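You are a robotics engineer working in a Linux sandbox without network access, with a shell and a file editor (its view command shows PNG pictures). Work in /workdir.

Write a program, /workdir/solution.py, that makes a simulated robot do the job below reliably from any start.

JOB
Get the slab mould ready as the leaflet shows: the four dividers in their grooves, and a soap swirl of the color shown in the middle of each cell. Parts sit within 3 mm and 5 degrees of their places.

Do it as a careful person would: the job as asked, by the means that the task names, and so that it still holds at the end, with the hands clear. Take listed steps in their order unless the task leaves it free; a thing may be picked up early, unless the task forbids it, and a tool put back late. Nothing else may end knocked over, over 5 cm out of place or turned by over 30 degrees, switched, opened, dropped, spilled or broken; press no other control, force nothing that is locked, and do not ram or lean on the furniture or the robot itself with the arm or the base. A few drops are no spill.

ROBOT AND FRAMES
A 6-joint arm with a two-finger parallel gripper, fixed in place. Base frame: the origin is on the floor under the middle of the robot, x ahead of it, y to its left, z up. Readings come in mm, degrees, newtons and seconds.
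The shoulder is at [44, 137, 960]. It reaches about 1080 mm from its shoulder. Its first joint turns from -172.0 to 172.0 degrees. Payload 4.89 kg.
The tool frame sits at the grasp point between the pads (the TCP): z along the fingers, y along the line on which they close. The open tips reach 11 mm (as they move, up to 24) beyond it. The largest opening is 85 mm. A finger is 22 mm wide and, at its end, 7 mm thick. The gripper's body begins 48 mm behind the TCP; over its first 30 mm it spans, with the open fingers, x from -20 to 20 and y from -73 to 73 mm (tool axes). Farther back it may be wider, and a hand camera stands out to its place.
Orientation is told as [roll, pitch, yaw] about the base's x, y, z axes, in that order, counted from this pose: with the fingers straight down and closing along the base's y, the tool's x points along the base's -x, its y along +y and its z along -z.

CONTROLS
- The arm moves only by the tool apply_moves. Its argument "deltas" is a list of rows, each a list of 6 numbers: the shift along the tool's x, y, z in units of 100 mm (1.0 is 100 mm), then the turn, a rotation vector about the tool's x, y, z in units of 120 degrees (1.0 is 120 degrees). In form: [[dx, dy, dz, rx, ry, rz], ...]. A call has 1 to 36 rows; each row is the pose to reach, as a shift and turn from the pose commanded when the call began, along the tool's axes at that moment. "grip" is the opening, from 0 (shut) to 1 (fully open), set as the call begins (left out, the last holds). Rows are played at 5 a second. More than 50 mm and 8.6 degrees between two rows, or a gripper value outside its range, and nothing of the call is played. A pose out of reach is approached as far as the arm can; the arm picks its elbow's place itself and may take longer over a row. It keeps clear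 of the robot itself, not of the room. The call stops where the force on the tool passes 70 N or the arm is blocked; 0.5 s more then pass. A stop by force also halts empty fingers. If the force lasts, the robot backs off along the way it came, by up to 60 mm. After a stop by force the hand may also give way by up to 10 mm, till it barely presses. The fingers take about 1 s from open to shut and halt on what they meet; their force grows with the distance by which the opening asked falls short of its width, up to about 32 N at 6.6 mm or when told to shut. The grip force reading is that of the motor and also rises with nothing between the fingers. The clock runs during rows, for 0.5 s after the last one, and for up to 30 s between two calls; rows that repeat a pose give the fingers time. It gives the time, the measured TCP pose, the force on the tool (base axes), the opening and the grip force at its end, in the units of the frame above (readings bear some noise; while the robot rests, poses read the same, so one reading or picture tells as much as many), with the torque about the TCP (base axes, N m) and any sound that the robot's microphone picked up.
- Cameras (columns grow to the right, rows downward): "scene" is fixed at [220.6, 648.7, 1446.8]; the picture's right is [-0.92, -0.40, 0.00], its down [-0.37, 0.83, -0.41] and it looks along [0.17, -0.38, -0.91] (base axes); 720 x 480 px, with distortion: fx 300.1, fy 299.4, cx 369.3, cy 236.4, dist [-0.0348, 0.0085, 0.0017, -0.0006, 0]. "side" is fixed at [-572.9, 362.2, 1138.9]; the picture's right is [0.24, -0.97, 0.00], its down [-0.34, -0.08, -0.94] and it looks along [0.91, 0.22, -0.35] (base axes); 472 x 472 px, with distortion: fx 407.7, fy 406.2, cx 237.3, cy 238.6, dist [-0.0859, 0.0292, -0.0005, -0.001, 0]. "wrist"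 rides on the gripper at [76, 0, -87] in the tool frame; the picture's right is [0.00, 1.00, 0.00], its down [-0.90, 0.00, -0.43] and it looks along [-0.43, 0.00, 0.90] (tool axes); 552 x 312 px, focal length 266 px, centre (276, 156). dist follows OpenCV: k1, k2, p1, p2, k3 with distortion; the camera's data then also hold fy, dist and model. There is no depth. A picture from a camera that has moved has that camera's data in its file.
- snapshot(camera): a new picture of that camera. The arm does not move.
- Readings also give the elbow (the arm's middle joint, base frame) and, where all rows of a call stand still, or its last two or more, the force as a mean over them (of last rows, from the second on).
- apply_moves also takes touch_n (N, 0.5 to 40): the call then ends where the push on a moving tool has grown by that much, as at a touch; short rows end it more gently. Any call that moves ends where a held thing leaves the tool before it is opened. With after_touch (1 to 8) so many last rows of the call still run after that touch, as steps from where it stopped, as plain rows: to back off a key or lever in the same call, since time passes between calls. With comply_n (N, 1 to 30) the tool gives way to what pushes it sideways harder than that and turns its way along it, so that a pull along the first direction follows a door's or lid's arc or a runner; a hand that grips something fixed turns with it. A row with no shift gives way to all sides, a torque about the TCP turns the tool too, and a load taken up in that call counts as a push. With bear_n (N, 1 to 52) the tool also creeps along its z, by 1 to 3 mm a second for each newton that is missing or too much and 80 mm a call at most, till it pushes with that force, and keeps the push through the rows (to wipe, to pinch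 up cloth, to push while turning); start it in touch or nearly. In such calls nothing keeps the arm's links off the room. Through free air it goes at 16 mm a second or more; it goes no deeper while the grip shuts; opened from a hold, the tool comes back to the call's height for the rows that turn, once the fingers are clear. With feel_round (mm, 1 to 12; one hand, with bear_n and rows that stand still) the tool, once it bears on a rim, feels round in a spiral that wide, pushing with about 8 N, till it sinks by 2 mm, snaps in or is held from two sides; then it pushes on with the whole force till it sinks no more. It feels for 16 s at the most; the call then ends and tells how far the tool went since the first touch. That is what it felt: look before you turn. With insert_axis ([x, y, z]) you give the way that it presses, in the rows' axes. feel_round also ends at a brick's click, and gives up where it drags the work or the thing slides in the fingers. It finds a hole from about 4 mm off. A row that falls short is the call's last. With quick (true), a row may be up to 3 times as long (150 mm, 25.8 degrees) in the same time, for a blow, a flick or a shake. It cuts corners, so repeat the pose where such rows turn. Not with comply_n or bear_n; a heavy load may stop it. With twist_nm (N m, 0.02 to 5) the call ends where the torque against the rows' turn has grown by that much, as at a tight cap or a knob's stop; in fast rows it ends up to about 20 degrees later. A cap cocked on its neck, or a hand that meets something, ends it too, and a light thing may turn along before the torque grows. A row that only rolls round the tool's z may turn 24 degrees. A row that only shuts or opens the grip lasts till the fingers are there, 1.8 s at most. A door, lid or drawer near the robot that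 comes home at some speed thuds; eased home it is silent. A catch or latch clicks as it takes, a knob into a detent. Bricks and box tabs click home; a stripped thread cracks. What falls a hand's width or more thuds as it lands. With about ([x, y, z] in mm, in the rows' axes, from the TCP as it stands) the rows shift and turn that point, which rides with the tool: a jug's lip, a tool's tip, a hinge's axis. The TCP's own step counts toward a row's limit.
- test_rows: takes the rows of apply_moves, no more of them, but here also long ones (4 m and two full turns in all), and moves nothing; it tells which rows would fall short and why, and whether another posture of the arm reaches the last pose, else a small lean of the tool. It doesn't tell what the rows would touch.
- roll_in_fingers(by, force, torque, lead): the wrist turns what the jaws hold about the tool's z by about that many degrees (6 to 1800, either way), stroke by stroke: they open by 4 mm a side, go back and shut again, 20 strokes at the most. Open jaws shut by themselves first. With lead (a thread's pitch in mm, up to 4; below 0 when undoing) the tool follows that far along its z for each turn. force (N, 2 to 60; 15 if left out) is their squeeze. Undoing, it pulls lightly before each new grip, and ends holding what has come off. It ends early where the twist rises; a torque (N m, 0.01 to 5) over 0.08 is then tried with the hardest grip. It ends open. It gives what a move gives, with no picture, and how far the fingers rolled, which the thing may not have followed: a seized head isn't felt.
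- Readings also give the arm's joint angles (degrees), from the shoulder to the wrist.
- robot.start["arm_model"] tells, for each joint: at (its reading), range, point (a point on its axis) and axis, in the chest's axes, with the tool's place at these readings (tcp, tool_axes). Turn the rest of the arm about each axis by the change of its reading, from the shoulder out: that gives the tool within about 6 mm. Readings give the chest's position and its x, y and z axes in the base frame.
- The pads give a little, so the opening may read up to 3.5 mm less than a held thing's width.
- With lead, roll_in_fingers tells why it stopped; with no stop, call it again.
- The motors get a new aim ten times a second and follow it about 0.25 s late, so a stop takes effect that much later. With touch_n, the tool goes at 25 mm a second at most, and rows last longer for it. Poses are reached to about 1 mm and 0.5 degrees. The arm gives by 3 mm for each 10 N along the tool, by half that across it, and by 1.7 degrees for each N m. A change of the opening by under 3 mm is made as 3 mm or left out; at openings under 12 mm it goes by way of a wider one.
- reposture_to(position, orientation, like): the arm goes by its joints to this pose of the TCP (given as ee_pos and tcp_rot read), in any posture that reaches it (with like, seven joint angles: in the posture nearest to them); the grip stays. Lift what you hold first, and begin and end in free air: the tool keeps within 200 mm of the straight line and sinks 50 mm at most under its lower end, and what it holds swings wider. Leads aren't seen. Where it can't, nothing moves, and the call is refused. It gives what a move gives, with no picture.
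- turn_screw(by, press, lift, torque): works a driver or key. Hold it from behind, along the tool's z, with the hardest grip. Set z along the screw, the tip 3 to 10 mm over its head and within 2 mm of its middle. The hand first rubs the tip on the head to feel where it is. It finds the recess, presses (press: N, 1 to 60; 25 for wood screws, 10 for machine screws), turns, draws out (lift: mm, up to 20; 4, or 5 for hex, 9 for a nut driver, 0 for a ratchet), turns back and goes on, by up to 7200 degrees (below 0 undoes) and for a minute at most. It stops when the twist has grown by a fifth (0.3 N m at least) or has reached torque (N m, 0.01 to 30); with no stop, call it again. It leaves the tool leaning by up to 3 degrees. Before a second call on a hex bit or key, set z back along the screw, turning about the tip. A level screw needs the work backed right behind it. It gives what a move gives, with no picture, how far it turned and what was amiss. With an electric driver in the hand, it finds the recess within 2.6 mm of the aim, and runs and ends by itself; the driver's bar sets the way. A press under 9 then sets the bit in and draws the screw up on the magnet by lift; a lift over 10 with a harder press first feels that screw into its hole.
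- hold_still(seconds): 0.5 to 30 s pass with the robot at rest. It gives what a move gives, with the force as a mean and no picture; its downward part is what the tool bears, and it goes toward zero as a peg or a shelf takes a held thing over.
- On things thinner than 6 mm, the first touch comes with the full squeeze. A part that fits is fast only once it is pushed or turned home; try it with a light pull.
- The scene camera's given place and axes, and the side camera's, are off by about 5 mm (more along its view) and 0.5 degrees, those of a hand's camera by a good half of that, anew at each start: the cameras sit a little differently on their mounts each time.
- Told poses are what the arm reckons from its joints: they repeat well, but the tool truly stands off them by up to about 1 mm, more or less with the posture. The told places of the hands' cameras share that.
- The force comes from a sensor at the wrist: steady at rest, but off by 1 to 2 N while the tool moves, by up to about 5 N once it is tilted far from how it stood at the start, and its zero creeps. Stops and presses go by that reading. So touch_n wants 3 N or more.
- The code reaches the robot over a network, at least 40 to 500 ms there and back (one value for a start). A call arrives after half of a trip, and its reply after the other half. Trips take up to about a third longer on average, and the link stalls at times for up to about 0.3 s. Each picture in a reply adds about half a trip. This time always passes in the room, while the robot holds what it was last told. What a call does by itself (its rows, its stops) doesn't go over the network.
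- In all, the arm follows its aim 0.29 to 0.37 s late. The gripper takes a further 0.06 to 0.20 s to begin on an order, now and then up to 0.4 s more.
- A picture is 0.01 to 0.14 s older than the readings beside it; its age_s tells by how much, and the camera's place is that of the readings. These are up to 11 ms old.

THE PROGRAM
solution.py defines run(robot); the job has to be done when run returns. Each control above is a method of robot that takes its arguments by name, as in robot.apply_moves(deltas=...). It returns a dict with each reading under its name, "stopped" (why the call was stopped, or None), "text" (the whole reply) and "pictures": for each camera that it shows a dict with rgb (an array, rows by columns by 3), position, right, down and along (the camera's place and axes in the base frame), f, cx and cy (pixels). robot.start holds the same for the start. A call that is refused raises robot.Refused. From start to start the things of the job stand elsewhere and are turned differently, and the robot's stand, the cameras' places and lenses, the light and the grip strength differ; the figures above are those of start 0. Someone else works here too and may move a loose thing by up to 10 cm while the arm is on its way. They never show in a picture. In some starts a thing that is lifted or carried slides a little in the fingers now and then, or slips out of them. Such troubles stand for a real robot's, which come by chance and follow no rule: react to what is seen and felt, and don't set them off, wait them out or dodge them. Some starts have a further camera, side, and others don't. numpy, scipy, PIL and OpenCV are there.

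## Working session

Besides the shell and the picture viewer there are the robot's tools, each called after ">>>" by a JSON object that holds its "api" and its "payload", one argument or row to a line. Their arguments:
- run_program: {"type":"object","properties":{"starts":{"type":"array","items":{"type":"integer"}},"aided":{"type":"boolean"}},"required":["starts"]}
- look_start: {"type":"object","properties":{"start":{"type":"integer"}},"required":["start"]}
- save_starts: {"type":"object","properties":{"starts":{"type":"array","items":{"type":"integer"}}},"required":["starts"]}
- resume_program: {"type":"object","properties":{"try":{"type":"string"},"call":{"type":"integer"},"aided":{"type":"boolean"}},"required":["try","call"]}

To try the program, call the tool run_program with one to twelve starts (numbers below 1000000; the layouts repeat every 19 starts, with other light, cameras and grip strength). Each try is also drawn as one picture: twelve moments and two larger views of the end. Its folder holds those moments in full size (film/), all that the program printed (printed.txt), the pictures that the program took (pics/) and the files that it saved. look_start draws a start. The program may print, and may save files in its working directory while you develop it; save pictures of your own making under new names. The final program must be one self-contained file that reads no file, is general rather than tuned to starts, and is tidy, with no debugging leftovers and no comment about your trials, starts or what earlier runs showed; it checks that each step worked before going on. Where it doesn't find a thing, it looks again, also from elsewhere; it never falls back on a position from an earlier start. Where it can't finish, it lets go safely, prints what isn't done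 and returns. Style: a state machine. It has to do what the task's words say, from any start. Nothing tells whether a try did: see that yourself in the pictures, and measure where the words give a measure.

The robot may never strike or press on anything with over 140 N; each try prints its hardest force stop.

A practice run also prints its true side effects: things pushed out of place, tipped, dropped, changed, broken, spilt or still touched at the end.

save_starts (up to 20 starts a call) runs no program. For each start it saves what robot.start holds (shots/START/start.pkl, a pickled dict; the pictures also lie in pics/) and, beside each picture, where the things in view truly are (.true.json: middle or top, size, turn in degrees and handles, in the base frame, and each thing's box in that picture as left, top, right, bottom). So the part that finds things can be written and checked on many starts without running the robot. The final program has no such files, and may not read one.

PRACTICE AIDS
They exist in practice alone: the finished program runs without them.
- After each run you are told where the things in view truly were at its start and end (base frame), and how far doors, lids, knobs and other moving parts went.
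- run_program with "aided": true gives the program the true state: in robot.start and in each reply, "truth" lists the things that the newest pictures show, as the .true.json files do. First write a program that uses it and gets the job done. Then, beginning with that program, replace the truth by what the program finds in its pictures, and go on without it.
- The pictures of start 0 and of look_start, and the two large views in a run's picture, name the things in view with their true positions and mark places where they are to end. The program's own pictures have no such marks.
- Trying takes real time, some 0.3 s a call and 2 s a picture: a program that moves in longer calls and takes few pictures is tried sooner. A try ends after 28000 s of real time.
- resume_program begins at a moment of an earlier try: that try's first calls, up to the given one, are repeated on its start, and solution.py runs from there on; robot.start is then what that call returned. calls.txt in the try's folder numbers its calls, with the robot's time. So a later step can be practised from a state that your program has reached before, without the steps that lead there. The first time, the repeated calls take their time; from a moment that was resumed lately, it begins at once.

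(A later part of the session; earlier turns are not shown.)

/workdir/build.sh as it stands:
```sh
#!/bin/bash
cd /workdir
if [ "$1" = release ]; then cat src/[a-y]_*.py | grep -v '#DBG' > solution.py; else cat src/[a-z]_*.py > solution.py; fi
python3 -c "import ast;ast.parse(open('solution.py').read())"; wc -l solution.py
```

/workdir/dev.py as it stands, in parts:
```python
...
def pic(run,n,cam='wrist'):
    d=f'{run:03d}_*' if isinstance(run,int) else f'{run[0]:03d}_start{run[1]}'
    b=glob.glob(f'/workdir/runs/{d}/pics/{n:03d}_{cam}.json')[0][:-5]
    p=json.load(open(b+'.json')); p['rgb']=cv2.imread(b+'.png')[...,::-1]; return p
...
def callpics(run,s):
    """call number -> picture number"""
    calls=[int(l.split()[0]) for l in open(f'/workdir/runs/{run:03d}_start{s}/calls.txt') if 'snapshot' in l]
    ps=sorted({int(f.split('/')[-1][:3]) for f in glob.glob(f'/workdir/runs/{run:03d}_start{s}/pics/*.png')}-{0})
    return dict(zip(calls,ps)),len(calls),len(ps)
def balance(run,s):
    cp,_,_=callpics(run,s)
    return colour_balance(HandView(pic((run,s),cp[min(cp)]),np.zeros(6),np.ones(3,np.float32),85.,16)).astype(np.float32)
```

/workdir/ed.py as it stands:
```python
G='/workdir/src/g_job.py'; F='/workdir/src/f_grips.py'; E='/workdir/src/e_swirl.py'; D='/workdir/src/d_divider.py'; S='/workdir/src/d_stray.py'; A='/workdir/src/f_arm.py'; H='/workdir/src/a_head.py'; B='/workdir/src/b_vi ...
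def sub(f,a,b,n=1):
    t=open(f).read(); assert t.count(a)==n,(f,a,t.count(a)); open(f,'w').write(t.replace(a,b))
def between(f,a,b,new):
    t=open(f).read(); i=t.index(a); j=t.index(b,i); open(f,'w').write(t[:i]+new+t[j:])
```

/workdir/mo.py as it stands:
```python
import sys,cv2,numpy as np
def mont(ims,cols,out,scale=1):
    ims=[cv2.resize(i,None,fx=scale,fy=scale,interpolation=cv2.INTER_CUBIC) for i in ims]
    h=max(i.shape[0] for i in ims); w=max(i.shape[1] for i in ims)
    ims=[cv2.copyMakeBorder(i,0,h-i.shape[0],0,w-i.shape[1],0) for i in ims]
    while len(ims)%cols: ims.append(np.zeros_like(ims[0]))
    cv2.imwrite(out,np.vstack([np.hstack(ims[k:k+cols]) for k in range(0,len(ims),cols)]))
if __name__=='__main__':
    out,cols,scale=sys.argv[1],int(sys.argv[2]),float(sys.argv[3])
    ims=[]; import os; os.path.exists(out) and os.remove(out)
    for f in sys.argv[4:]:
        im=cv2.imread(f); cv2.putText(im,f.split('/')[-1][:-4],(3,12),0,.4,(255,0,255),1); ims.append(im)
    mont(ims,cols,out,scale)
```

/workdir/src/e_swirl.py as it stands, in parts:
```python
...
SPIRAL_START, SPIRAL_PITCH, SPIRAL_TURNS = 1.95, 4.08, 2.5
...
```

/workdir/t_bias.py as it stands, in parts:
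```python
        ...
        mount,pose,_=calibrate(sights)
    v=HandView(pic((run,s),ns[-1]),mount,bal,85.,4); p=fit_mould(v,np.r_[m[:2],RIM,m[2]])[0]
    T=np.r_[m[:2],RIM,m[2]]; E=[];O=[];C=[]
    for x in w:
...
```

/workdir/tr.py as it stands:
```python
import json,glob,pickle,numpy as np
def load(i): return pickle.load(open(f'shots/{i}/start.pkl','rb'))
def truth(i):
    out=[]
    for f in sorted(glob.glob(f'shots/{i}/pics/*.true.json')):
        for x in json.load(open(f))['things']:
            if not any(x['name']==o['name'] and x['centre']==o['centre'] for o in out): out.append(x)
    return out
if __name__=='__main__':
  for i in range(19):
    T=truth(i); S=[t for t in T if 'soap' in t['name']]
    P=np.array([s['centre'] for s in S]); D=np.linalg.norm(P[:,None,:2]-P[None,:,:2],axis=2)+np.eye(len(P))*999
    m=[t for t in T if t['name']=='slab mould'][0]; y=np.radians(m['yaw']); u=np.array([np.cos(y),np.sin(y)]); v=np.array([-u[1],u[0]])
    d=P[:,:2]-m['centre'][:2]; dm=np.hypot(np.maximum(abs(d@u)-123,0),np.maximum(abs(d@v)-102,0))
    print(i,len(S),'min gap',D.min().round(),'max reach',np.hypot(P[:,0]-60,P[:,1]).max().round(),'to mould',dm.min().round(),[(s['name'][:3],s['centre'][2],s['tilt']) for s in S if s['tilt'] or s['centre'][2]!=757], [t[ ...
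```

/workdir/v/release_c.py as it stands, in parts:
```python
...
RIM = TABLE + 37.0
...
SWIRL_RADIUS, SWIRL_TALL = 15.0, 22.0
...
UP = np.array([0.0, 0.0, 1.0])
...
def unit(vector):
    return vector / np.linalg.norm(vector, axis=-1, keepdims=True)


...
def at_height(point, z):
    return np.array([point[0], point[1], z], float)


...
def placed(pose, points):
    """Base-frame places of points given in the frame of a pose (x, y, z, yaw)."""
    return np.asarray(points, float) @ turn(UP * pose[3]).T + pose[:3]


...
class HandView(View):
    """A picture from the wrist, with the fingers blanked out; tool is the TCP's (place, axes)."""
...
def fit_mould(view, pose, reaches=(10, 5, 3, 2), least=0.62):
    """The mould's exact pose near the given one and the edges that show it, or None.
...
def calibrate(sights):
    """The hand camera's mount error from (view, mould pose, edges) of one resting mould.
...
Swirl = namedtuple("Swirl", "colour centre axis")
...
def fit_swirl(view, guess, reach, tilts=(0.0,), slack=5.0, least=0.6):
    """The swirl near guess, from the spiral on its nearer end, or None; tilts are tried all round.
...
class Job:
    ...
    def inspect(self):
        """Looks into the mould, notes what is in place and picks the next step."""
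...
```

View /workdir/runs/043_start86/film.png

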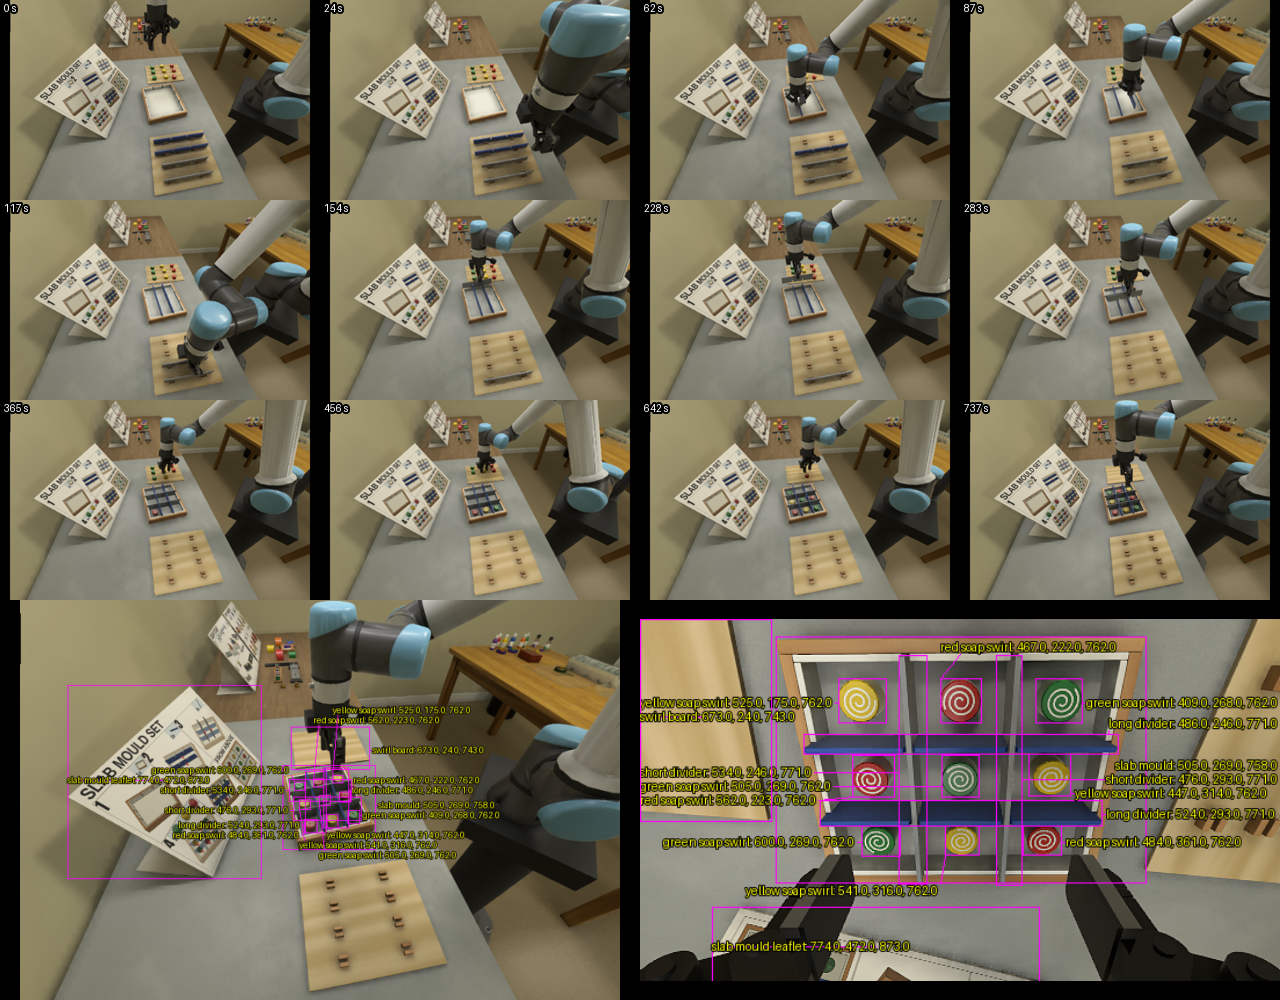

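```bash
cd /workdir && python3 t_bias.py 43; cat > t_rad.py <<'EOF'
import sys, numpy as np
A=[]
for f in sys.argv[1:]:
  for line in open(f):
    s,m,d,w=[np.array(p.split(),float) for p in line.split('|')]
    c,sn=np.cos(np.radians(m[2])),np.sin(np.radians(m[2])); R=np.array([[c,-sn],[sn,c]])
    W=(w.reshape(9,2)-m[:2])@R; E=(W-np.round(W/(74,60))*(74,60))@R.T
    d=d.reshape(4,3); Dm=d[:,:2].mean(0)-m[:2]
    out=np.degrees(np.arctan2(m[1],m[0]-44)); y=m[2]+90; y=out+(y-out+90)%180-90
    u=np.array([np.cos(np.radians(y)),np.sin(np.radians(y))]); v=np.array([-u[1],u[0]])
    A.append(np.r_[E.mean(0)@u,E.mean(0)@v,Dm@u,Dm@v]); print(int(s[0]),round(y-out),A[-1].round(1))
print(np.mean(A,0).round(2),np.std(A,0).round(2))
EOF
python3 t_rad.py v/r39.txt v/r43.txt; sed -n '/^def fit_swirl/,/^def [a-z_]*(/p' src/e_swirl.py
```

```text
75 5 own max 1.02 own mean [ 0.16 -0.6 ] shift [-0.12  0.29] rot -0.48 scale -0.41 res sd 0.23 own yaw -0.34
76 5 own max 1.47 own mean [-0.46 -0.39] shift [ 0.15 -0.45] rot 0.21 scale -0.11 res sd 0.33 own yaw 0.21
77 5 own max 1.33 own mean [-0.45  0.9 ] shift [-0.19  0.8 ] rot -0.36 scale 0.00 res sd 0.34 own yaw -0.35
78 5 own max 1.02 own mean [ 0.34 -0.52] shift [-0.57  0.07] rot 0.37 scale -0.34 res sd 0.30 own yaw 0.48
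51 -76 [-0.6  0.5 -0.1  0.2]
52 -36 [-0.5 -0.1  0.3 -0.5]
53 26 [-0.4  0.2  0.7 -0.1]
54 33 [0.  0.3 1.  0.4]
55 51 [-0.4 -0.3  0.1 -0.6]
56 6 [-0.4 -0.2 -0.3 -0.7]
57 32 [-0.5  0.3  0.5  0.1]
58 42 [-0.5  0.   0.3 -0.6]
59 25 [-0.7  0.2  0.   0. ]
60 -61 [-0.9  0.7  0.1  0.7]
61 -56 [ 0.1 -0.6  1.1 -0.9]
62 -70 [-0.6 -0.3  1.  -0.5]
75 6 [-0.3 -0.   0.4 -0.3]
76 32 [-0.8  0.3  0.2 -0.3]
77 42 [-1.7 -0.6 -0.1 -0.5]
78 25 [-0.4  0.2  1.   0. ]
79 -61 [-1.1 -0.2 -0.5 -0.2]
80 -56 [-0.4  0.6  0.6  0.4]
81 -70 [-0.2 -0.1  0.9 -0.3]
82 15 [-1.4 -0.5  0.  -0.2]
83 -88 [-0.2  0.   0.   0. ]
84 26 [-1.7 -0.4  0.2 -0.3]
85 27 [-0.7  0.  -0.  -0.5]
86 22 [-0.7  0.2  0.4  0.3]
[-0.62  0.01  0.33 -0.18] [0.46 0.35 0.44 0.4 ]
def fit_swirl(view, guess, reach, tilts=(0.0,), slack=5.0, least=0.6):
    """The swirl near guess, from the spiral on its nearer end, or None; tilts are tried all round.

    The spiral runs through the soap, so it looks mirrored on the lower end."""
    end = np.sign(guess.axis @ (view.origin - guess.centre)) * SWIRL_TALL / 2
    tried = [turn(swing_between(UP, guess.axis)) @ turn(tilt * heading(yaw)) @ UP
             for tilt in tilts for yaw in (range(0, 360, 45) if tilt else (0,))]
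    matches = sorted((spiral_match(view, guess.centre + end * guess.axis, axis, reach) for axis in tried),
                     key=lambda match: -match[0])
    fits = [fit_spiral(view, place, face, slack) for score, place, face in matches[:3] if score > 0.4]
    fits = [fit for fit in fits if angle_between(fit[2], guess.axis) < max(tilts) + 22]
    if not fits:
        return None
    likeness, top, axis = max(fits, key=lambda fit: fit[0])
    fit_swirl.l=likeness  #DBG
    this_way, mirrored = (spiral_match(view, top, way, 3.0)[0] for way in (axis, -axis))
    if likeness < least or mirrored > this_way:
        return None
    return Swirl(paint_colour(view, top, axis), top - end * axis, axis)


def paint_colour(view, top, axis):Traceback (most recent call last):
  File "/workdir/t_bias.py", line 18, in <module>
    o=local(p,sw.centre)[:2]-c; O.append(o); E.append(t-c-o); C.append(c)
              ^^^^^^^^^
AttributeError: 'NoneType' object has no attribute 'centre'
```

```bash
cd /workdir && grep -h "calibrated\|in hand\|lowered\|standing\|  cell" runs/042_start1005/log.txt | cut -c1-170 | head -48; sed -n '/^class Arm/,$p' src/f_arm.py
```

```text
  calibrated [ 1.48 -0.09  0.06 -0.15  0.41 -0.06] [378.53 589.87 777.    21.01] 0.16 [0.99 0.98 1.03]
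  in hand [ 0.2 -0.  18.1] (array([ 0.2,  0.2, 18.1]), 0.8) 30.0 [(array([ 0.3,  0. , 17.5]), 0)]
  lowered [ 0.  -0.  -0.6] 30.0
  standing (array([ 0.6, -0.6, -0. ]), 0.4)
  cell (-74.0, 60.0) red [ 0.6 -0.7 -0. ] 0.6 0.97
  in hand [ 0.4 -0.  18.5] (array([-0.1,  0.2, 18.7]), 0.7) 29.6 [(array([ 1.2, -0.4, 17.9]), 0)]
  lowered [ 0.  -0.  -0.8] 29.6
  standing (array([ 0.2, -0.7, -0.2]), 0.8)
  cell (-74.0, 0.0) yellow [ 0.4 -1.3 -0. ] 0.8 0.95
  in hand [ 0.3 -0.  17.9] (array([ 0.3,  0.1, 17.8]), 1.2) 29.6 [(array([ 0.8, -0.2, 17.5]), 0)]
  lowered [-0.   0.2 -0.3] 29.6
  standing (array([ 0.4,  0.7, -0.1]), 0.8)
  cell (-74.0, -60.0) green [0.6 0.1 0.1] 0.9 0.97
  in hand [ 0.4  0.  18.2] (array([ 0.6,  0.1, 17.9]), 0.9) 30.0 [(array([ 1.8,  0. , 16.8]), 0)]
  lowered [ 0.   0.1 -1.2] 30.0
  standing (array([ 0.6, -0.4, -0.2]), 0.9)
  cell (0.0, 60.0) yellow [ 1.  -0.8 -0.3] 0.8 0.93
  in hand [ 0.3 -0.  19.2] (array([-0.1,  0.1, 19.4]), 0.9) 30.0 [(array([ 1.2,  0.1, 18.9]), 1)]
  lowered [ 0.1  0.  -0.4] 30.0
  standing (array([ 0.2, -0.4, -0. ]), 0.7)
  cell (0.0, 0.0) green [ 0.6 -0.9 -0.1] 0.3 0.98
  lowered [-0.  -0.  -2.9] 29.6
  in hand [-0.   0.  18.7] (array([ 0.2,  0. , 18.6]), 1.2) 29.6 [(array([ 0.4,  0.4, 18.6]), 0)]
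  lowered [ 0.  -0.1 -0.3] 29.6
  standing (array([ 0.4, -1. , -0.2]), 1.4)
  cell (74.0, 60.0) green [ 0.7 -1.5 -0.1] 0.2 0.98
  in hand [ 0.1 -0.  18.5] (array([ 0.3,  0. , 18.5]), 1.2) 30.0 [(array([ 0.8,  0.3, 18.4]), 0)]
  lowered [ 0.1  0.1 -0.2] 30.0
  standing (array([ 0.3, -0.1, -0.1]), 0.8)
  cell (74.0, 60.0) green [ 0.8 -1.6 -0.1] 0.6 0.97
  cell (0.0, -60.0) red [ 0.4 -0.7  0.1] 1.2 0.94
  in hand [ 0.2  0.  18. ] (array([-1.1, -0. , 18.3]), 0.7) 29.6 [(array([-0.7,  0.1, 17.9]), 1)]
  lowered [-0.1  0.  -0.1] 29.6
  standing (array([-0.2,  1.3, -0.3]), 0.4)
  cell (74.0, 60.0) green [-0.3 -0.8 -0.1] 0.4 0.97
  in hand [-0.4  0.  18.2] (array([-0.6,  0. , 18.2]), 0.4) 29.6 [(array([ 0.3, -0.5, 18.8]), 0)]
  lowered [ 0.1 -0.  -0.1] 29.6
  standing (array([ 0.6, -0.1, -0.2]), 0.1)
  cell (74.0, 0.0) red [ 0.7 -0.4  0.1] 0.6 0.98
  in hand [-0.2  0.  17.6] (array([-0.1,  0.2, 17.5]), 1.4) 30.0 [(array([ 0.8, -0.4, 16.4]), 0)]
  lowered [ 0.1  0.1 -0.6] 30.0
  standing (array([ 0.2, -0.5, -0. ]), 0.7)
  cell (74.0, -60.0) yellow [ 0.5 -1.3 -0. ] 1.0 0.98
class Arm:
    """Moves the tool along straight legs and keeps track of its commanded pose."""

    def __init__(self, robot):
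        self.robot = robot
        self.reply = robot.start
        self.place, self.axes = self.measured()

    def measured(self):
        turned = Rotation.from_euler("xyz", self.reply["tcp_rot"], degrees=True).as_matrix()
        return np.array(self.reply["ee_pos"], float), turned @ FINGERS_DOWN

    @property
    def opening(self):
        return self.reply["grip_width"]

    @staticmethod
    def parameters(place, axes):
        """Place, swing and yaw, with the yaw on the branch that the last joint can take."""
        swing = swing_between(-UP, axes[:, 2])
        yaw = bearing(-(turn(-swing) @ axes[:, 0]))
        return np.r_[place, swing, nearest_yaw(yaw, arm_posture(place, axes)[0], 360.0)]

    def go(self, *legs, step=40.0, grip=None, rest=1, **options):
        """Goes through the (place, axes) legs; returns whether it got to the end unstopped."""
        here, poses = self.parameters(self.place, self.axes), []
        for place, axes in legs:
            there = self.parameters(np.asarray(place, float), axes)
            change = there - here
            count = max(np.linalg.norm(change[:3]) / step,
                        (np.linalg.norm(change[3:6]) + abs(change[6])) / 8.0, 1.0)
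            for share in np.linspace(0, 1, int(np.ceil(count - 1e-6)) + 1)[1:]:
                between = here + share * change
                poses.append((between[:3], tool_axes(between[6], between[3:6])))
            here = there
        poses += poses[-1:] * rest
        if grip is not None:
            options["grip"] = float(np.clip(grip / FULL_OPENING, 0, 1))
        return all(self.play(poses[k:k + 36], options) for k in range(0, len(poses), 36))

    def play(self, poses, options):
        rows = [np.r_[(place - self.place) @ self.axes / 100,
                      Rotation.from_matrix(self.axes.T @ axes).as_rotvec(degrees=True) / 120].tolist()
                for place, axes in poses]
        self.reply = self.robot.apply_moves(deltas=rows, **options)
        if self.reply['stopped'] and 'as much as was asked' not in str(self.reply['stopped']): log('  FORCESTOP',self.reply['stopped'][:60],self.reply['time'],self.reply['ee_pos'],self.reply['ft_force'],options)  #DBG
        place, axes = self.measured()
        start, (self.place, self.axes) = self.place, poses[-1]
        way = self.place - start
        arrived = not self.reply["stopped"] and np.linalg.norm(place - self.place) < 5
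        if not arrived:
            self.place = start + unit(way + 1e-9) * ((place - start) @ unit(way + 1e-9))
        slip = Rotation.from_matrix(axes @ self.axes.T).as_rotvec(degrees=True)
        if np.linalg.norm(place - self.place) > 3 or np.linalg.norm(slip) > 1.5:
            self.place, self.axes = place, axes
        elif arrived and np.linalg.norm(way) > 30:
            self.place = self.place + 0.3 * (place - self.place)
            self.axes = turn(0.3 * slip) @ self.axes
        return arrived

    def shift(self, vector, **options):
        return self.go((self.place + vector, self.axes), **options)

    def set_grip(self, opening, rest=5):
        self.shift(np.zeros(3), grip=opening, rest=rest)
```

```bash
cd /workdir && cat > t_hand.py <<'EOF'
import re,glob,numpy as np
np.set_printoptions(precision=2,suppress=True)
A=[];Dd=[]
for f in sorted(glob.glob('runs/03[0-7]_*/log.txt')+glob.glob('runs/042_*/log.txt')):
    t=open(f).read(); E=[];D=[]
    c=re.search(r'calibrated \[(.*?)\] \[(.*?)\]',t)
    if not c: continue
    m=np.array(c.group(2).split(),float); out=np.degrees(np.arctan2(m[1],m[0]-44)); y=m[3]+90; y=out+(y-out+90)%180-90
    u=np.array([np.cos(np.radians(y)),np.sin(np.radians(y))]); v=np.array([-u[1],u[0]])
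    for g in re.finditer(r'in hand \[.*?\] \(array\(\[(.*?)\]\), (\S+)\) \S+ \[\(array\(\[(.*?)\]\), (\d+)\)\]',t):
        a,b=(np.array(g.group(k).split(','),float) for k in (1,3))
        if int(g.group(4))<3 and np.abs(a-b).max()<4: E.append(a-b)
    for g in re.finditer(r'standing \(array\(\[(.*?)\]\).*\nSTATE inspect.*\n  cell \(.*?\) \w+ \[(.*?)\]',t):
        a=np.array(g.group(1).split(','),float)[:2]; b=np.array(g.group(2).split(),float)[:2]
        if np.hypot(*a)<1.15 and np.hypot(*b)<3: D.append([a@u,a@v,(b-a)@u,(b-a)@v])
    if len(E)>4 and len(D)>3: A.append(np.r_[np.mean(E,0),np.mean(D,0)]); Dd+=list(np.array(D)-np.mean(D,0))
A=np.array(A); print(len(A),'in hand - truth xyz | standing u v | after - standing u v'); print(A.mean(0),A.std(0),np.std(Dd,0))
EOF
python3 t_hand.py; sed -n '1,/^def fit_swirl/p' src/e_swirl.py
```

```text
38 in hand - truth xyz | standing u v | after - standing u v
[-0.48 -0.07  0.6  -0.13 -0.05 -0.31  0.03] [0.48 0.42 0.35 0.25 0.28 0.18 0.18] [0.41 0.28 0.32 0.22]

# ---------------------------------------------------------------- swirls

Swirl = namedtuple("Swirl", "colour centre axis")
SPIRAL_START, SPIRAL_PITCH, SPIRAL_TURNS = 1.95, 4.08, 2.5
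HUES = {"red": (-30.0, 25.0), "yellow": (25.0, 80.0), "green": (80.0, 180.0)}


def swirl_rims(centre, axis):
    ring = SWIRL_RADIUS * np.array([heading(yaw) for yaw in range(0, 360, 12)])
    rims = np.r_[ring + SWIRL_TALL / 2 * UP, ring - SWIRL_TALL / 2 * UP]
    return centre + rims @ turn(swing_between(UP, axis)).T


def colour_masks(rgb):
    """Where a picture shows soap of each colour, glare and white spiral included."""
    rgb = cv2.blur(rgb, (5, 5))
    warmth, redness = tints(rgb)
    yellowness = warmth - redness
    burnt_out = rgb[..., 0] > 0.99 * np.nanmax(rgb[..., 0])     # there, pale wood looks yellow
    masks = {"red": redness > 0.17 + 1.2 * np.abs(yellowness),
             "yellow": (yellowness > 0.22 + 0.15 * burnt_out) & (redness > 0.0) & (redness < 0.31 * yellowness),
             "green": (redness < -0.08) & (yellowness > 0.03)}
    return {colour: cv2.morphologyEx(cv2.erode(mask.astype(np.uint8), disc(1)), cv2.MORPH_CLOSE, disc(3))
            for colour, mask in masks.items()}


def mask_without(view, mask, swirls):
    for swirl in swirls:
        outline = cv2.convexHull(view.project(swirl_rims(swirl.centre, swirl.axis)).astype(np.int32))
        cv2.fillPoly(mask, [outline], 0)
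        cv2.polylines(mask, [outline], True, 0, 7)
    return mask


def spiral_model():
    """Points on a swirl's top, and how white the spiral makes each."""
    ticks = np.arange(-13.6, 13.7, 0.8)
    points = np.array([(x, y, 0.0) for x in ticks for y in ticks if np.hypot(x, y) < 13.7])
    t = np.linspace(0, SPIRAL_TURNS, 900)
    line = (SPIRAL_START + SPIRAL_PITCH * t)[:, None] * np.c_[
        np.cos(2 * np.pi * t), np.sin(2 * np.pi * t), 0 * t]
    off = np.linalg.norm(points[:, None] - line, axis=2).min(1)
    return points, np.exp(-off ** 2 / 2)


SPIRAL_POINTS, SPIRAL_WHITE = spiral_model()


def spiral_scores(view, top, axis, reach):
    """Maps of the plane through top: likeness to the spiral, its spin, and each pixel's place."""
    face, step = turn(swing_between(UP, axis)), 0.7
    ticks = np.arange(-int((reach + 13) / step), int((reach + 13) / step) + 1) * step
    x, y = np.meshgrid(ticks, ticks)
    places = np.stack([x, y, 0 * x], -1) @ face.T + top
    uv = view.project(places).astype(np.float32)
    white = np.log(cv2.remap(view.rgb[..., 2], uv[..., 0], uv[..., 1], cv2.INTER_LINEAR,
                             borderMode=cv2.BORDER_CONSTANT, borderValue=np.nan) + 30)
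    white = np.nan_to_num(white - cv2.GaussianBlur(white, (9, 9), 2.5)).astype(np.float32)
    x, y = np.meshgrid(np.arange(-18, 19) * step, np.arange(-18, 19) * step)
    r = np.hypot(x, y)
    window = ((r > 2) & (r < 11.5)).astype(np.float32)
    wave = window * np.exp(1j * (2 * np.pi * (r - SPIRAL_START) / SPIRAL_PITCH - np.arctan2(y, x)))
    reply = cv2.filter2D(white, -1, wave.real) + 1j * cv2.filter2D(white, -1, wave.imag)
    power = np.maximum(cv2.filter2D(white * white, -1, window), 0) + 2e-4 * window.sum()
    score = np.abs(reply) / np.sqrt(power * window.sum() / 2)
    score[np.linalg.norm(places - top, axis=2) > reach] = 0
    return score, -np.degrees(np.angle(reply)), places


def spiral_match(view, top, axis, reach):
    """The best likeness to the spiral in the plane through top: (score, place, face's axes)."""
    score, spin, places = spiral_scores(view, top, axis, reach)
    best = np.unravel_index(score.argmax(), score.shape)
    return float(score[best]), places[best], turn(swing_between(UP, axis)) @ turn(UP * spin[best])


def summits(score, least, radius):
    """The (row, column) of a map's peaks over least, no two within radius."""
    score, found = score.astype(np.float32), []
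    while score.max() > least:
        found.append(np.unravel_index(score.argmax(), score.shape))
        cv2.circle(score, (int(found[-1][1]), int(found[-1][0])), radius, 0.0, -1)
    return found


def find_swirls(view, centre, reach, known=()):
    """Rough places of swirls other than the known: spirals, and patches of soap colour without one."""
    found = []
    for axis in (UP, -UP):
        score, _, places = spiral_scores(view, at_height(centre, BOARD + SWIRL_TALL), axis, reach)
        found += [Swirl(paint_colour(view, places[spot], UP), places[spot] - UP * SWIRL_TALL / 2, UP)
                  for spot in summits(score, 0.6, 40) if all(gap(places[spot], s.centre) > 25 for s in found)]
    found = [swirl for swirl in found if all(gap(swirl.centre, other.centre) > 15 for other in known)]
    places = view.plan(at_height(centre, BOARD + SWIRL_TALL / 2), reach, 1.0)[1]
    uv = view.project(places).astype(np.float32)
    for colour, mask in colour_masks(view.rgb).items():
        mask = mask_without(view, mask, [*found, *known]).astype(np.float32)
        patches = cv2.remap(mask, uv[..., 0], uv[..., 1], cv2.INTER_LINEAR)
        _, labels, sizes, _ = cv2.connectedComponentsWithStats((patches > 0.5).astype(np.uint8))
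        patches *= (labels == 0) | (sizes[labels, cv2.CC_STAT_AREA] < 4500)
        found += [Swirl(colour, places[spot], UP)
                  for spot in summits(cv2.GaussianBlur(patches, (0, 0), 9.0), 0.33, 32)]
    return found


def fit_spiral(view, top, face, slack):
    """Refines a spiral's pose; its height may change by about slack. Gives likeness, top, axis."""
    model = (SPIRAL_WHITE - SPIRAL_WHITE.mean()) / SPIRAL_WHITE.std()
    ray = unit(top - view.origin)
    frame = turn(swing_between(UP, -ray))

    def posed(x):
        return top + frame @ x[:3], turn(4 * x[3:]) @ face

    def shades(x):
        place, axes = posed(x)
        uv = view.project(SPIRAL_POINTS @ axes.T + place)
        return map_coordinates(view.rgb[..., 2], uv.T[::-1], order=1, cval=np.nan)

    shown = np.isfinite(shades(np.zeros(6)))
    if shown.mean() < 0.6:
        return 0.0, top, face[:, 2]
    ramp = np.linalg.qr(np.c_[SPIRAL_POINTS[shown, :2], np.ones(shown.sum())])[0]

    def levelled(values):
        values = np.nan_to_num(values[shown] - np.nanmean(values[shown]))
        return unit(values - ramp @ (ramp.T @ values) + 1e-9)

    wanted = levelled(model)
    x = least_squares(lambda x: np.r_[levelled(shades(x)) - wanted, 0.03 * x[2] / slack],
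                      np.zeros(6), max_nfev=30, jac="3-point").x
    place, axes = posed(x)
    return float(levelled(shades(x)) @ wanted), place, axes[:, 2]


def fit_swirl(view, guess, reach, tilts=(0.0,), slack=5.0, least=0.6):
```

```bash
cd /workdir && python3 - <<'EOF'
t=open('t_bias.py').read()
t=t.replace("    v=HandView(pic((run,s),ns[-1]),mount,bal,85.,4); p=fit_mould(v,np.r_[m[:2],RIM,m[2]])[0]\n",
"""    for back in range(1,9):
        v=HandView(pic((run,s),ns[-back]),mount,bal,85.,4); p=fit_mould(v,np.r_[m[:2],RIM,m[2]])
        if p and abs(v.origin[2]-RIM-230)<25 and all(fit_swirl(v,Swirl(None,placed(p[0],np.r_[i*74,j*60,-15]),UP),6.,slack=.3) for i in(-1,0,1) for j in (-1,0,1)): break
    else: print(s,'no view with all nine'); continue
    p=p[0]; print('back',back,end=' ')
""")
open('t_bias.py','w').write(t)
EOF
python3 t_bias.py 43; tail -8 runs/043_start79/calls.txt
```

```text
back 1 75 5 own max 1.02 own mean [ 0.16 -0.6 ] shift [-0.12  0.29] rot -0.48 scale -0.41 res sd 0.23 own yaw -0.34
back 1 76 5 own max 1.47 own mean [-0.46 -0.39] shift [ 0.15 -0.45] rot 0.21 scale -0.11 res sd 0.33 own yaw 0.21
back 1 77 5 own max 1.33 own mean [-0.45  0.9 ] shift [-0.19  0.8 ] rot -0.36 scale 0.00 res sd 0.34 own yaw -0.35
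back 1 78 5 own max 1.02 own mean [ 0.34 -0.52] shift [-0.57  0.07] rot 0.37 scale -0.34 res sd 0.30 own yaw 0.48
back 5 79 5 own max 1.91 own mean [-0.49 -0.52] shift [ 0.64 -0.63] rot 0.43 scale -0.33 res sd 0.33 own yaw 0.42
back 1 80 5 own max 1.71 own mean [-0.28 -0.55] shift [-0.33  0.19] rot 0.31 scale -0.21 res sd 0.26 own yaw 0.08
back 1 81 5 own max 1.48 own mean [-0.26 -0.56] shift [0.32 0.32] rot -0.22 scale -0.54 res sd 0.33 own yaw -0.16
back 5 82 5 own max 2.04 own mean [-0.58  0.62] shift [0.12 0.79] rot 0.42 scale -0.42 res sd 0.22 own yaw 0.39
back 1 83 5 own max 1.00 own mean [0.15 0.11] shift [-0.17 -0.36] rot -0.33 scale -0.26 res sd 0.37 own yaw -0.33
back 1 84 5 own max 1.72 own mean [-0.3   0.89] shift [-0.12  0.79] rot -0.34 scale -0.37 res sd 0.31 own yaw -0.37
back 1 85 5 own max 1.77 own mean [-0.03 -0.38] shift [-0.01 -0.29] rot -0.06 scale -0.37 res sd 0.41 own yaw -0.07
back 1 86 5 own max 1.27 own mean [ 0.11 -0.61] shift [-0.28 -0.08] rot -0.51 scale -0.37 res sd 0.36 own yaw -0.49
resid sd 0.36227750236035017 (rounding alone 0.29); rms of shift,rot,scale [0.31 0.49 0.36 0.34] [0.8  1.34 1.72 2.04]
284 606.4 s apply_moves
285 606.5 s snapshot
286 610.2 s apply_moves
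287 610.4 s snapshot
288 614.1 s apply_moves
289 614.4 s snapshot
290 618.1 s apply_moves
291 618.2 s snapshot
```

```bash
cd /workdir && python3 - <<'EOF'
from dev import *
import tr
print([(t['name'],t['centre'],t['size']) for t in tr.truth(3) if t['name'] in('slab mould','red soap swirl','long divider')][:3])
M={}
for f in sorted(glob.glob('runs/0[234]*/log.txt')):
    c=re.search(r'calibrated \[(.*?)\] \[(.*?)\]',open(f).read())
    if c: M[f.split('start')[1].split('/')[0]]=np.r_[np.array(c.group(1).split(),float),np.array(c.group(2).split(),float)[2]]
M=np.array(list(M.values())); print(len(M),M.mean(0),M.std(0), 'tool-frame shift', HandView.CAMERA_AXES@M.mean(0)[:3])
EOF
cat src/a_head.py | sed -n 1,60p; sed -n '/^def calibrate/,/^def [a-z_]*(/p' src/c_mould.py; grep -n "SWIRL_TALL" src/*.py | cut -c1-170
```

```text
[('slab mould', [269.0, 629.0, 758.0], [246.0, 204.0, 37.0]), ('long divider', [-20.0, 649.0, 766.0], [226.0, 4.0, 40.0]), ('long divider', [29.0, 657.0, 766.0], [226.0, 4.0, 40.0])]
42 [ -0.22   0.32  -1.42  -0.08   0.02   0.   777.  ] [1.95 1.58 3.33 0.2  0.25 0.23 0.  ] tool-frame shift [ 0.32 -0.22 -1.42]
"""Sets up the slab mould: four dividers into their grooves, a swirl into each cell.

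The class Job is a state machine. It finds the mould and calibrates the hand's camera on it; then
inspect looks into the mould before each part and picks what comes next: the long dividers, the
short ones, the swirls. A part that slips or is moved is looked for and taken again.

Lengths are in mm and angles in degrees, in the robot's base frame unless said otherwise.
"""
from collections import Counter, namedtuple
from itertools import combinations, product

import cv2
import numpy as np
from scipy.ndimage import gaussian_filter1d, map_coordinates
from scipy.optimize import least_squares
from scipy.spatial.transform import Rotation

# The kit. The mould's own axes are u (along its long side) and v.
TABLE = 740.0
BOARD = TABLE + 6.0
BOARD_HALF = (110.0, 130.0)
RIM = TABLE + 37.0
FLOOR = TABLE + 11.0
WALL_HALF = (114.0, 93.0)       # to the inner face of the wooden walls
WALL, LINER = 9.0, 5.0
PITCH = (74.0, 60.0)            # of the cells
LENGTH = {"long": 226.0, "short": 184.0}
THICK, TALL = 4.0, 40.0
SWIRL_RADIUS, SWIRL_TALL = 15.0, 22.0

# The leaflet's view from above, with u to the right and v up.
PLAN = (("red", "yellow", "green"),
        ("yellow", "green", "red"),
        ("green", "red", "yellow"))

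FULL_OPENING = 85.0
UP = np.array([0.0, 0.0, 1.0])


# ---------------------------------------------------------------- geometry

def heading(yaw):
    return np.array([np.cos(np.radians(yaw)), np.sin(np.radians(yaw)), 0.0])


def bearing(vector):
    return float(np.degrees(np.arctan2(vector[1], vector[0])))


def wrap(angle, period=360.0):
    return (angle + period / 2) % period - period / 2


def unit(vector):
    return vector / np.linalg.norm(vector, axis=-1, keepdims=True)


def turn(rotvec):
    return Rotation.from_rotvec(rotvec, degrees=True).as_matrix()

def calibrate(sights):
    """The hand camera's mount error from (view, mould pose, edges) of one resting mould.

    Returns the mount, the mould's pose and the worst view's misfit in pixels."""
    def misfits(x):
        for view, _, _ in sights:
            view.remount(x[3:])
        pose = np.array([x[0], x[1], RIM, x[2]])
        return [misfit(view, pose, edges) for view, _, edges in sights]

    first = np.r_[sights[0][1][[0, 1, 3]], np.zeros(6)]
    x = least_squares(lambda x: np.concatenate(misfits(x) + [x[3:] / MOUNT_SPREAD]), first,
                      loss="soft_l1", f_scale=0.4).x
    return x[3:], np.array([x[0], x[1], RIM, x[2]]), max(np.median(np.abs(m)) for m in misfits(x))


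def colour_balance(view):
src/a_head.py:29:SWIRL_RADIUS, SWIRL_TALL = 15.0, 22.0
src/e_swirl.py:11:    rims = np.r_[ring + SWIRL_TALL / 2 * UP, ring - SWIRL_TALL / 2 * UP]
src/e_swirl.py:91:        score, _, places = spiral_scores(view, at_height(centre, BOARD + SWIRL_TALL), axis, reach)
src/e_swirl.py:92:        found += [Swirl(paint_colour(view, places[spot], UP), places[spot] - UP * SWIRL_TALL / 2, UP)
src/e_swirl.py:95:    places = view.plan(at_height(centre, BOARD + SWIRL_TALL / 2), reach, 1.0)[1]
src/e_swirl.py:141:    end = np.sign(guess.axis @ (view.origin - guess.centre)) * SWIRL_TALL / 2
src/e_swirl.py:169:        guess = Swirl(None, at_height(rough.centre, FLOOR + SWIRL_TALL / 2), axis)
src/e_swirl.py:210:        return sum(spiral_match(view, centre + np.sign(f) * SWIRL_TALL / 2 * axis, axis, 3.0)[0] ** 2
src/f_grips.py:52:                width, cost = SWIRL_TALL, 125.0 + abs(lean)
src/g_job.py:7:CELLS = {((col - 1) * PITCH[0], (1 - row) * PITCH[1], FLOOR + SWIRL_TALL / 2 - RIM): colour
src/g_job.py:800:            if self.holds(SWIRL_TALL) or self.holds(2 * SWIRL_RADIUS):
src/g_job.py:901:        self.swirl = Swirl(self.held.colour, at_height(spot, BOARD + SWIRL_TALL / 2), UP)
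```

```bash
cd /workdir && cat > t_lift.py <<'EOF'
from dev import *
import multiprocessing as mp
def one(a):
    run,line=a; cv2.setNumThreads(1)
    s,m,d,w=[np.array(p.split(),float) for p in line.split('|')]; s=int(s[0]); w=w.reshape(9,2)
    cp,_,_=callpics(run,s); ns=list(cp.values()); bal=balance(run,s)
    pose=T=np.r_[m[:2],RIM,m[2]]; mount=np.zeros(6)
    for it in range(2):
        sights=[]
        for n in ns[1:6]:
            v=HandView(pic((run,s),n),mount,bal,85.,16); f=fit_mould(v,pose)
            if f: sights.append((v,*f))
        mount,pose,_=calibrate(sights)
    for back in range(1,9):
        v=HandView(pic((run,s),ns[-back]),mount,bal,85.,4); p=fit_mould(v,T)
        if p and abs(v.origin[2]-RIM-230)<25 and all(fit_swirl(v,Swirl(None,placed(p[0],np.r_[i*74,j*60,-15]),UP),6.,slack=.3) for i in(-1,0,1) for j in (-1,0,1)): break
    else: return None
    p=p[0]; u=unit(at_height(p[:3]-v.origin,0))[:2]; out=[]
    for dz,slack in ((0,.3),(0.4,.3),(0.8,.3),(1.2,.3),(0,20.)):
        S=np.array([fit_swirl(v,Swirl(None,np.r_[x,p[2]-15+dz],UP),6.,slack=slack).centre for x in w])
        E=S[:,:2]-w; C=w-w.mean(0)
        out.append([(E.mean(0)-(p[:2]-m[:2]))@u,((E-E.mean(0))*C).sum()/(C**2).sum()*95,(S[:,2]-p[2]+15).mean(),p[2]-RIM,(p[:2]-m[:2])@u])
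    return out
if __name__=='__main__':
    with mp.Pool(2) as P: R=np.array([r for r in P.map(one,[(run,l) for run in (39,43) for l in open(f'v/r{run}.txt')]) if r])
    print(len(R)); print(R.mean(0)); print(R.std(0))
EOF
python3 t_lift.py
```

```text
24
[[ 0.18  0.34 -0.06 -0.04 -0.23]
 [-0.    0.16  0.34 -0.04 -0.23]
 [-0.18 -0.01  0.72 -0.04 -0.23]
 [-0.36 -0.17  1.1  -0.04 -0.23]
 [ 0.97  1.14 -1.56 -0.04 -0.23]]
[[0.36 0.14 0.03 0.13 0.58]
 [0.36 0.14 0.03 0.13 0.58]
 [0.37 0.15 0.03 0.13 0.58]
 [0.36 0.15 0.02 0.13 0.58]
 [0.44 0.23 0.31 0.13 0.58]]
```

```bash
cd /workdir && cat > e1.py <<'EOF'
from ed import *
sub(E,'''SPIRAL_START, SPIRAL_PITCH, SPIRAL_TURNS = 1.95, 4.08, 2.5
''','''SPIRAL_START, SPIRAL_PITCH, SPIRAL_TURNS = 1.93, 4.04, 2.5
SPIRAL_HEIGHT = 11.7            # from a swirl's middle to the white line on its end
''')
sub(E,'''    end = np.sign(guess.axis @ (view.origin - guess.centre)) * SWIRL_TALL / 2
''','''    end = np.sign(guess.axis @ (view.origin - guess.centre)) * SPIRAL_HEIGHT
''')
sub(E,'''centre + np.sign(f) * SWIRL_TALL / 2 * axis''','''centre + np.sign(f) * SPIRAL_HEIGHT * axis''')
EOF
python3 e1.py && python3 t_lift.py && sed -n '/^def standing_swirl/,/^def [a-z_]*(/p' src/e_swirl.py && ./build.sh
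```

```text
24
[[ 0.06  0.08  0.01 -0.04 -0.23]
 [-0.13 -0.1   0.39 -0.04 -0.23]
 [-0.32 -0.26  0.77 -0.04 -0.23]
 [-0.51 -0.43  1.15 -0.04 -0.23]
 [ 0.14  0.25 -0.06 -0.04 -0.23]]
[[0.37 0.15 0.03 0.13 0.58]
 [0.37 0.14 0.03 0.13 0.58]
 [0.37 0.14 0.03 0.13 0.58]
 [0.37 0.16 0.03 0.13 0.58]
 [0.43 0.22 0.31 0.13 0.58]]
def standing_swirl(views, rough):
    """A swirl that stands on either end near rough, from its spiral in several views, or None."""
    for axis in (UP, -UP):
        guess = Swirl(None, at_height(rough.centre, FLOOR + SWIRL_TALL / 2), axis)
        fits = [fit_swirl(view, guess, 11.0, least=0.82) for view in views]
        fits = [fit for fit in fits if fit and fit.colour == rough.colour]
        if len(fits) > 1 and np.ptp([fit.centre for fit in fits], axis=0).max() < 4:
            centre, axis = np.median([fit[1:] for fit in fits], 0)
            return Swirl(rough.colour, centre, unit(axis))
    return None


def outlined_swirl(views, rough, others):
2115 solution.py
```

```bash
cd /workdir && ./build.sh release && python3 t_lint.py | head -2; cp solution.py v/release_d.py; diff v/release_c.py solution.py
```

```text
2037 solution.py
write-only attrs []
long lines []
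666c666,667
< SPIRAL_START, SPIRAL_PITCH, SPIRAL_TURNS = 1.95, 4.08, 2.5
---
> SPIRAL_START, SPIRAL_PITCH, SPIRAL_TURNS = 1.93, 4.04, 2.5
> SPIRAL_HEIGHT = 11.7            # from a swirl's middle to the white line on its end
802c803
<     end = np.sign(guess.axis @ (view.origin - guess.centre)) * SWIRL_TALL / 2
---
>     end = np.sign(guess.axis @ (view.origin - guess.centre)) * SPIRAL_HEIGHT
870c871
<         return sum(spiral_match(view, centre + np.sign(f) * SWIRL_TALL / 2 * axis, axis, 3.0)[0] ** 2
---
>         return sum(spiral_match(view, centre + np.sign(f) * SPIRAL_HEIGHT * axis, axis, 3.0)[0] ** 2
```

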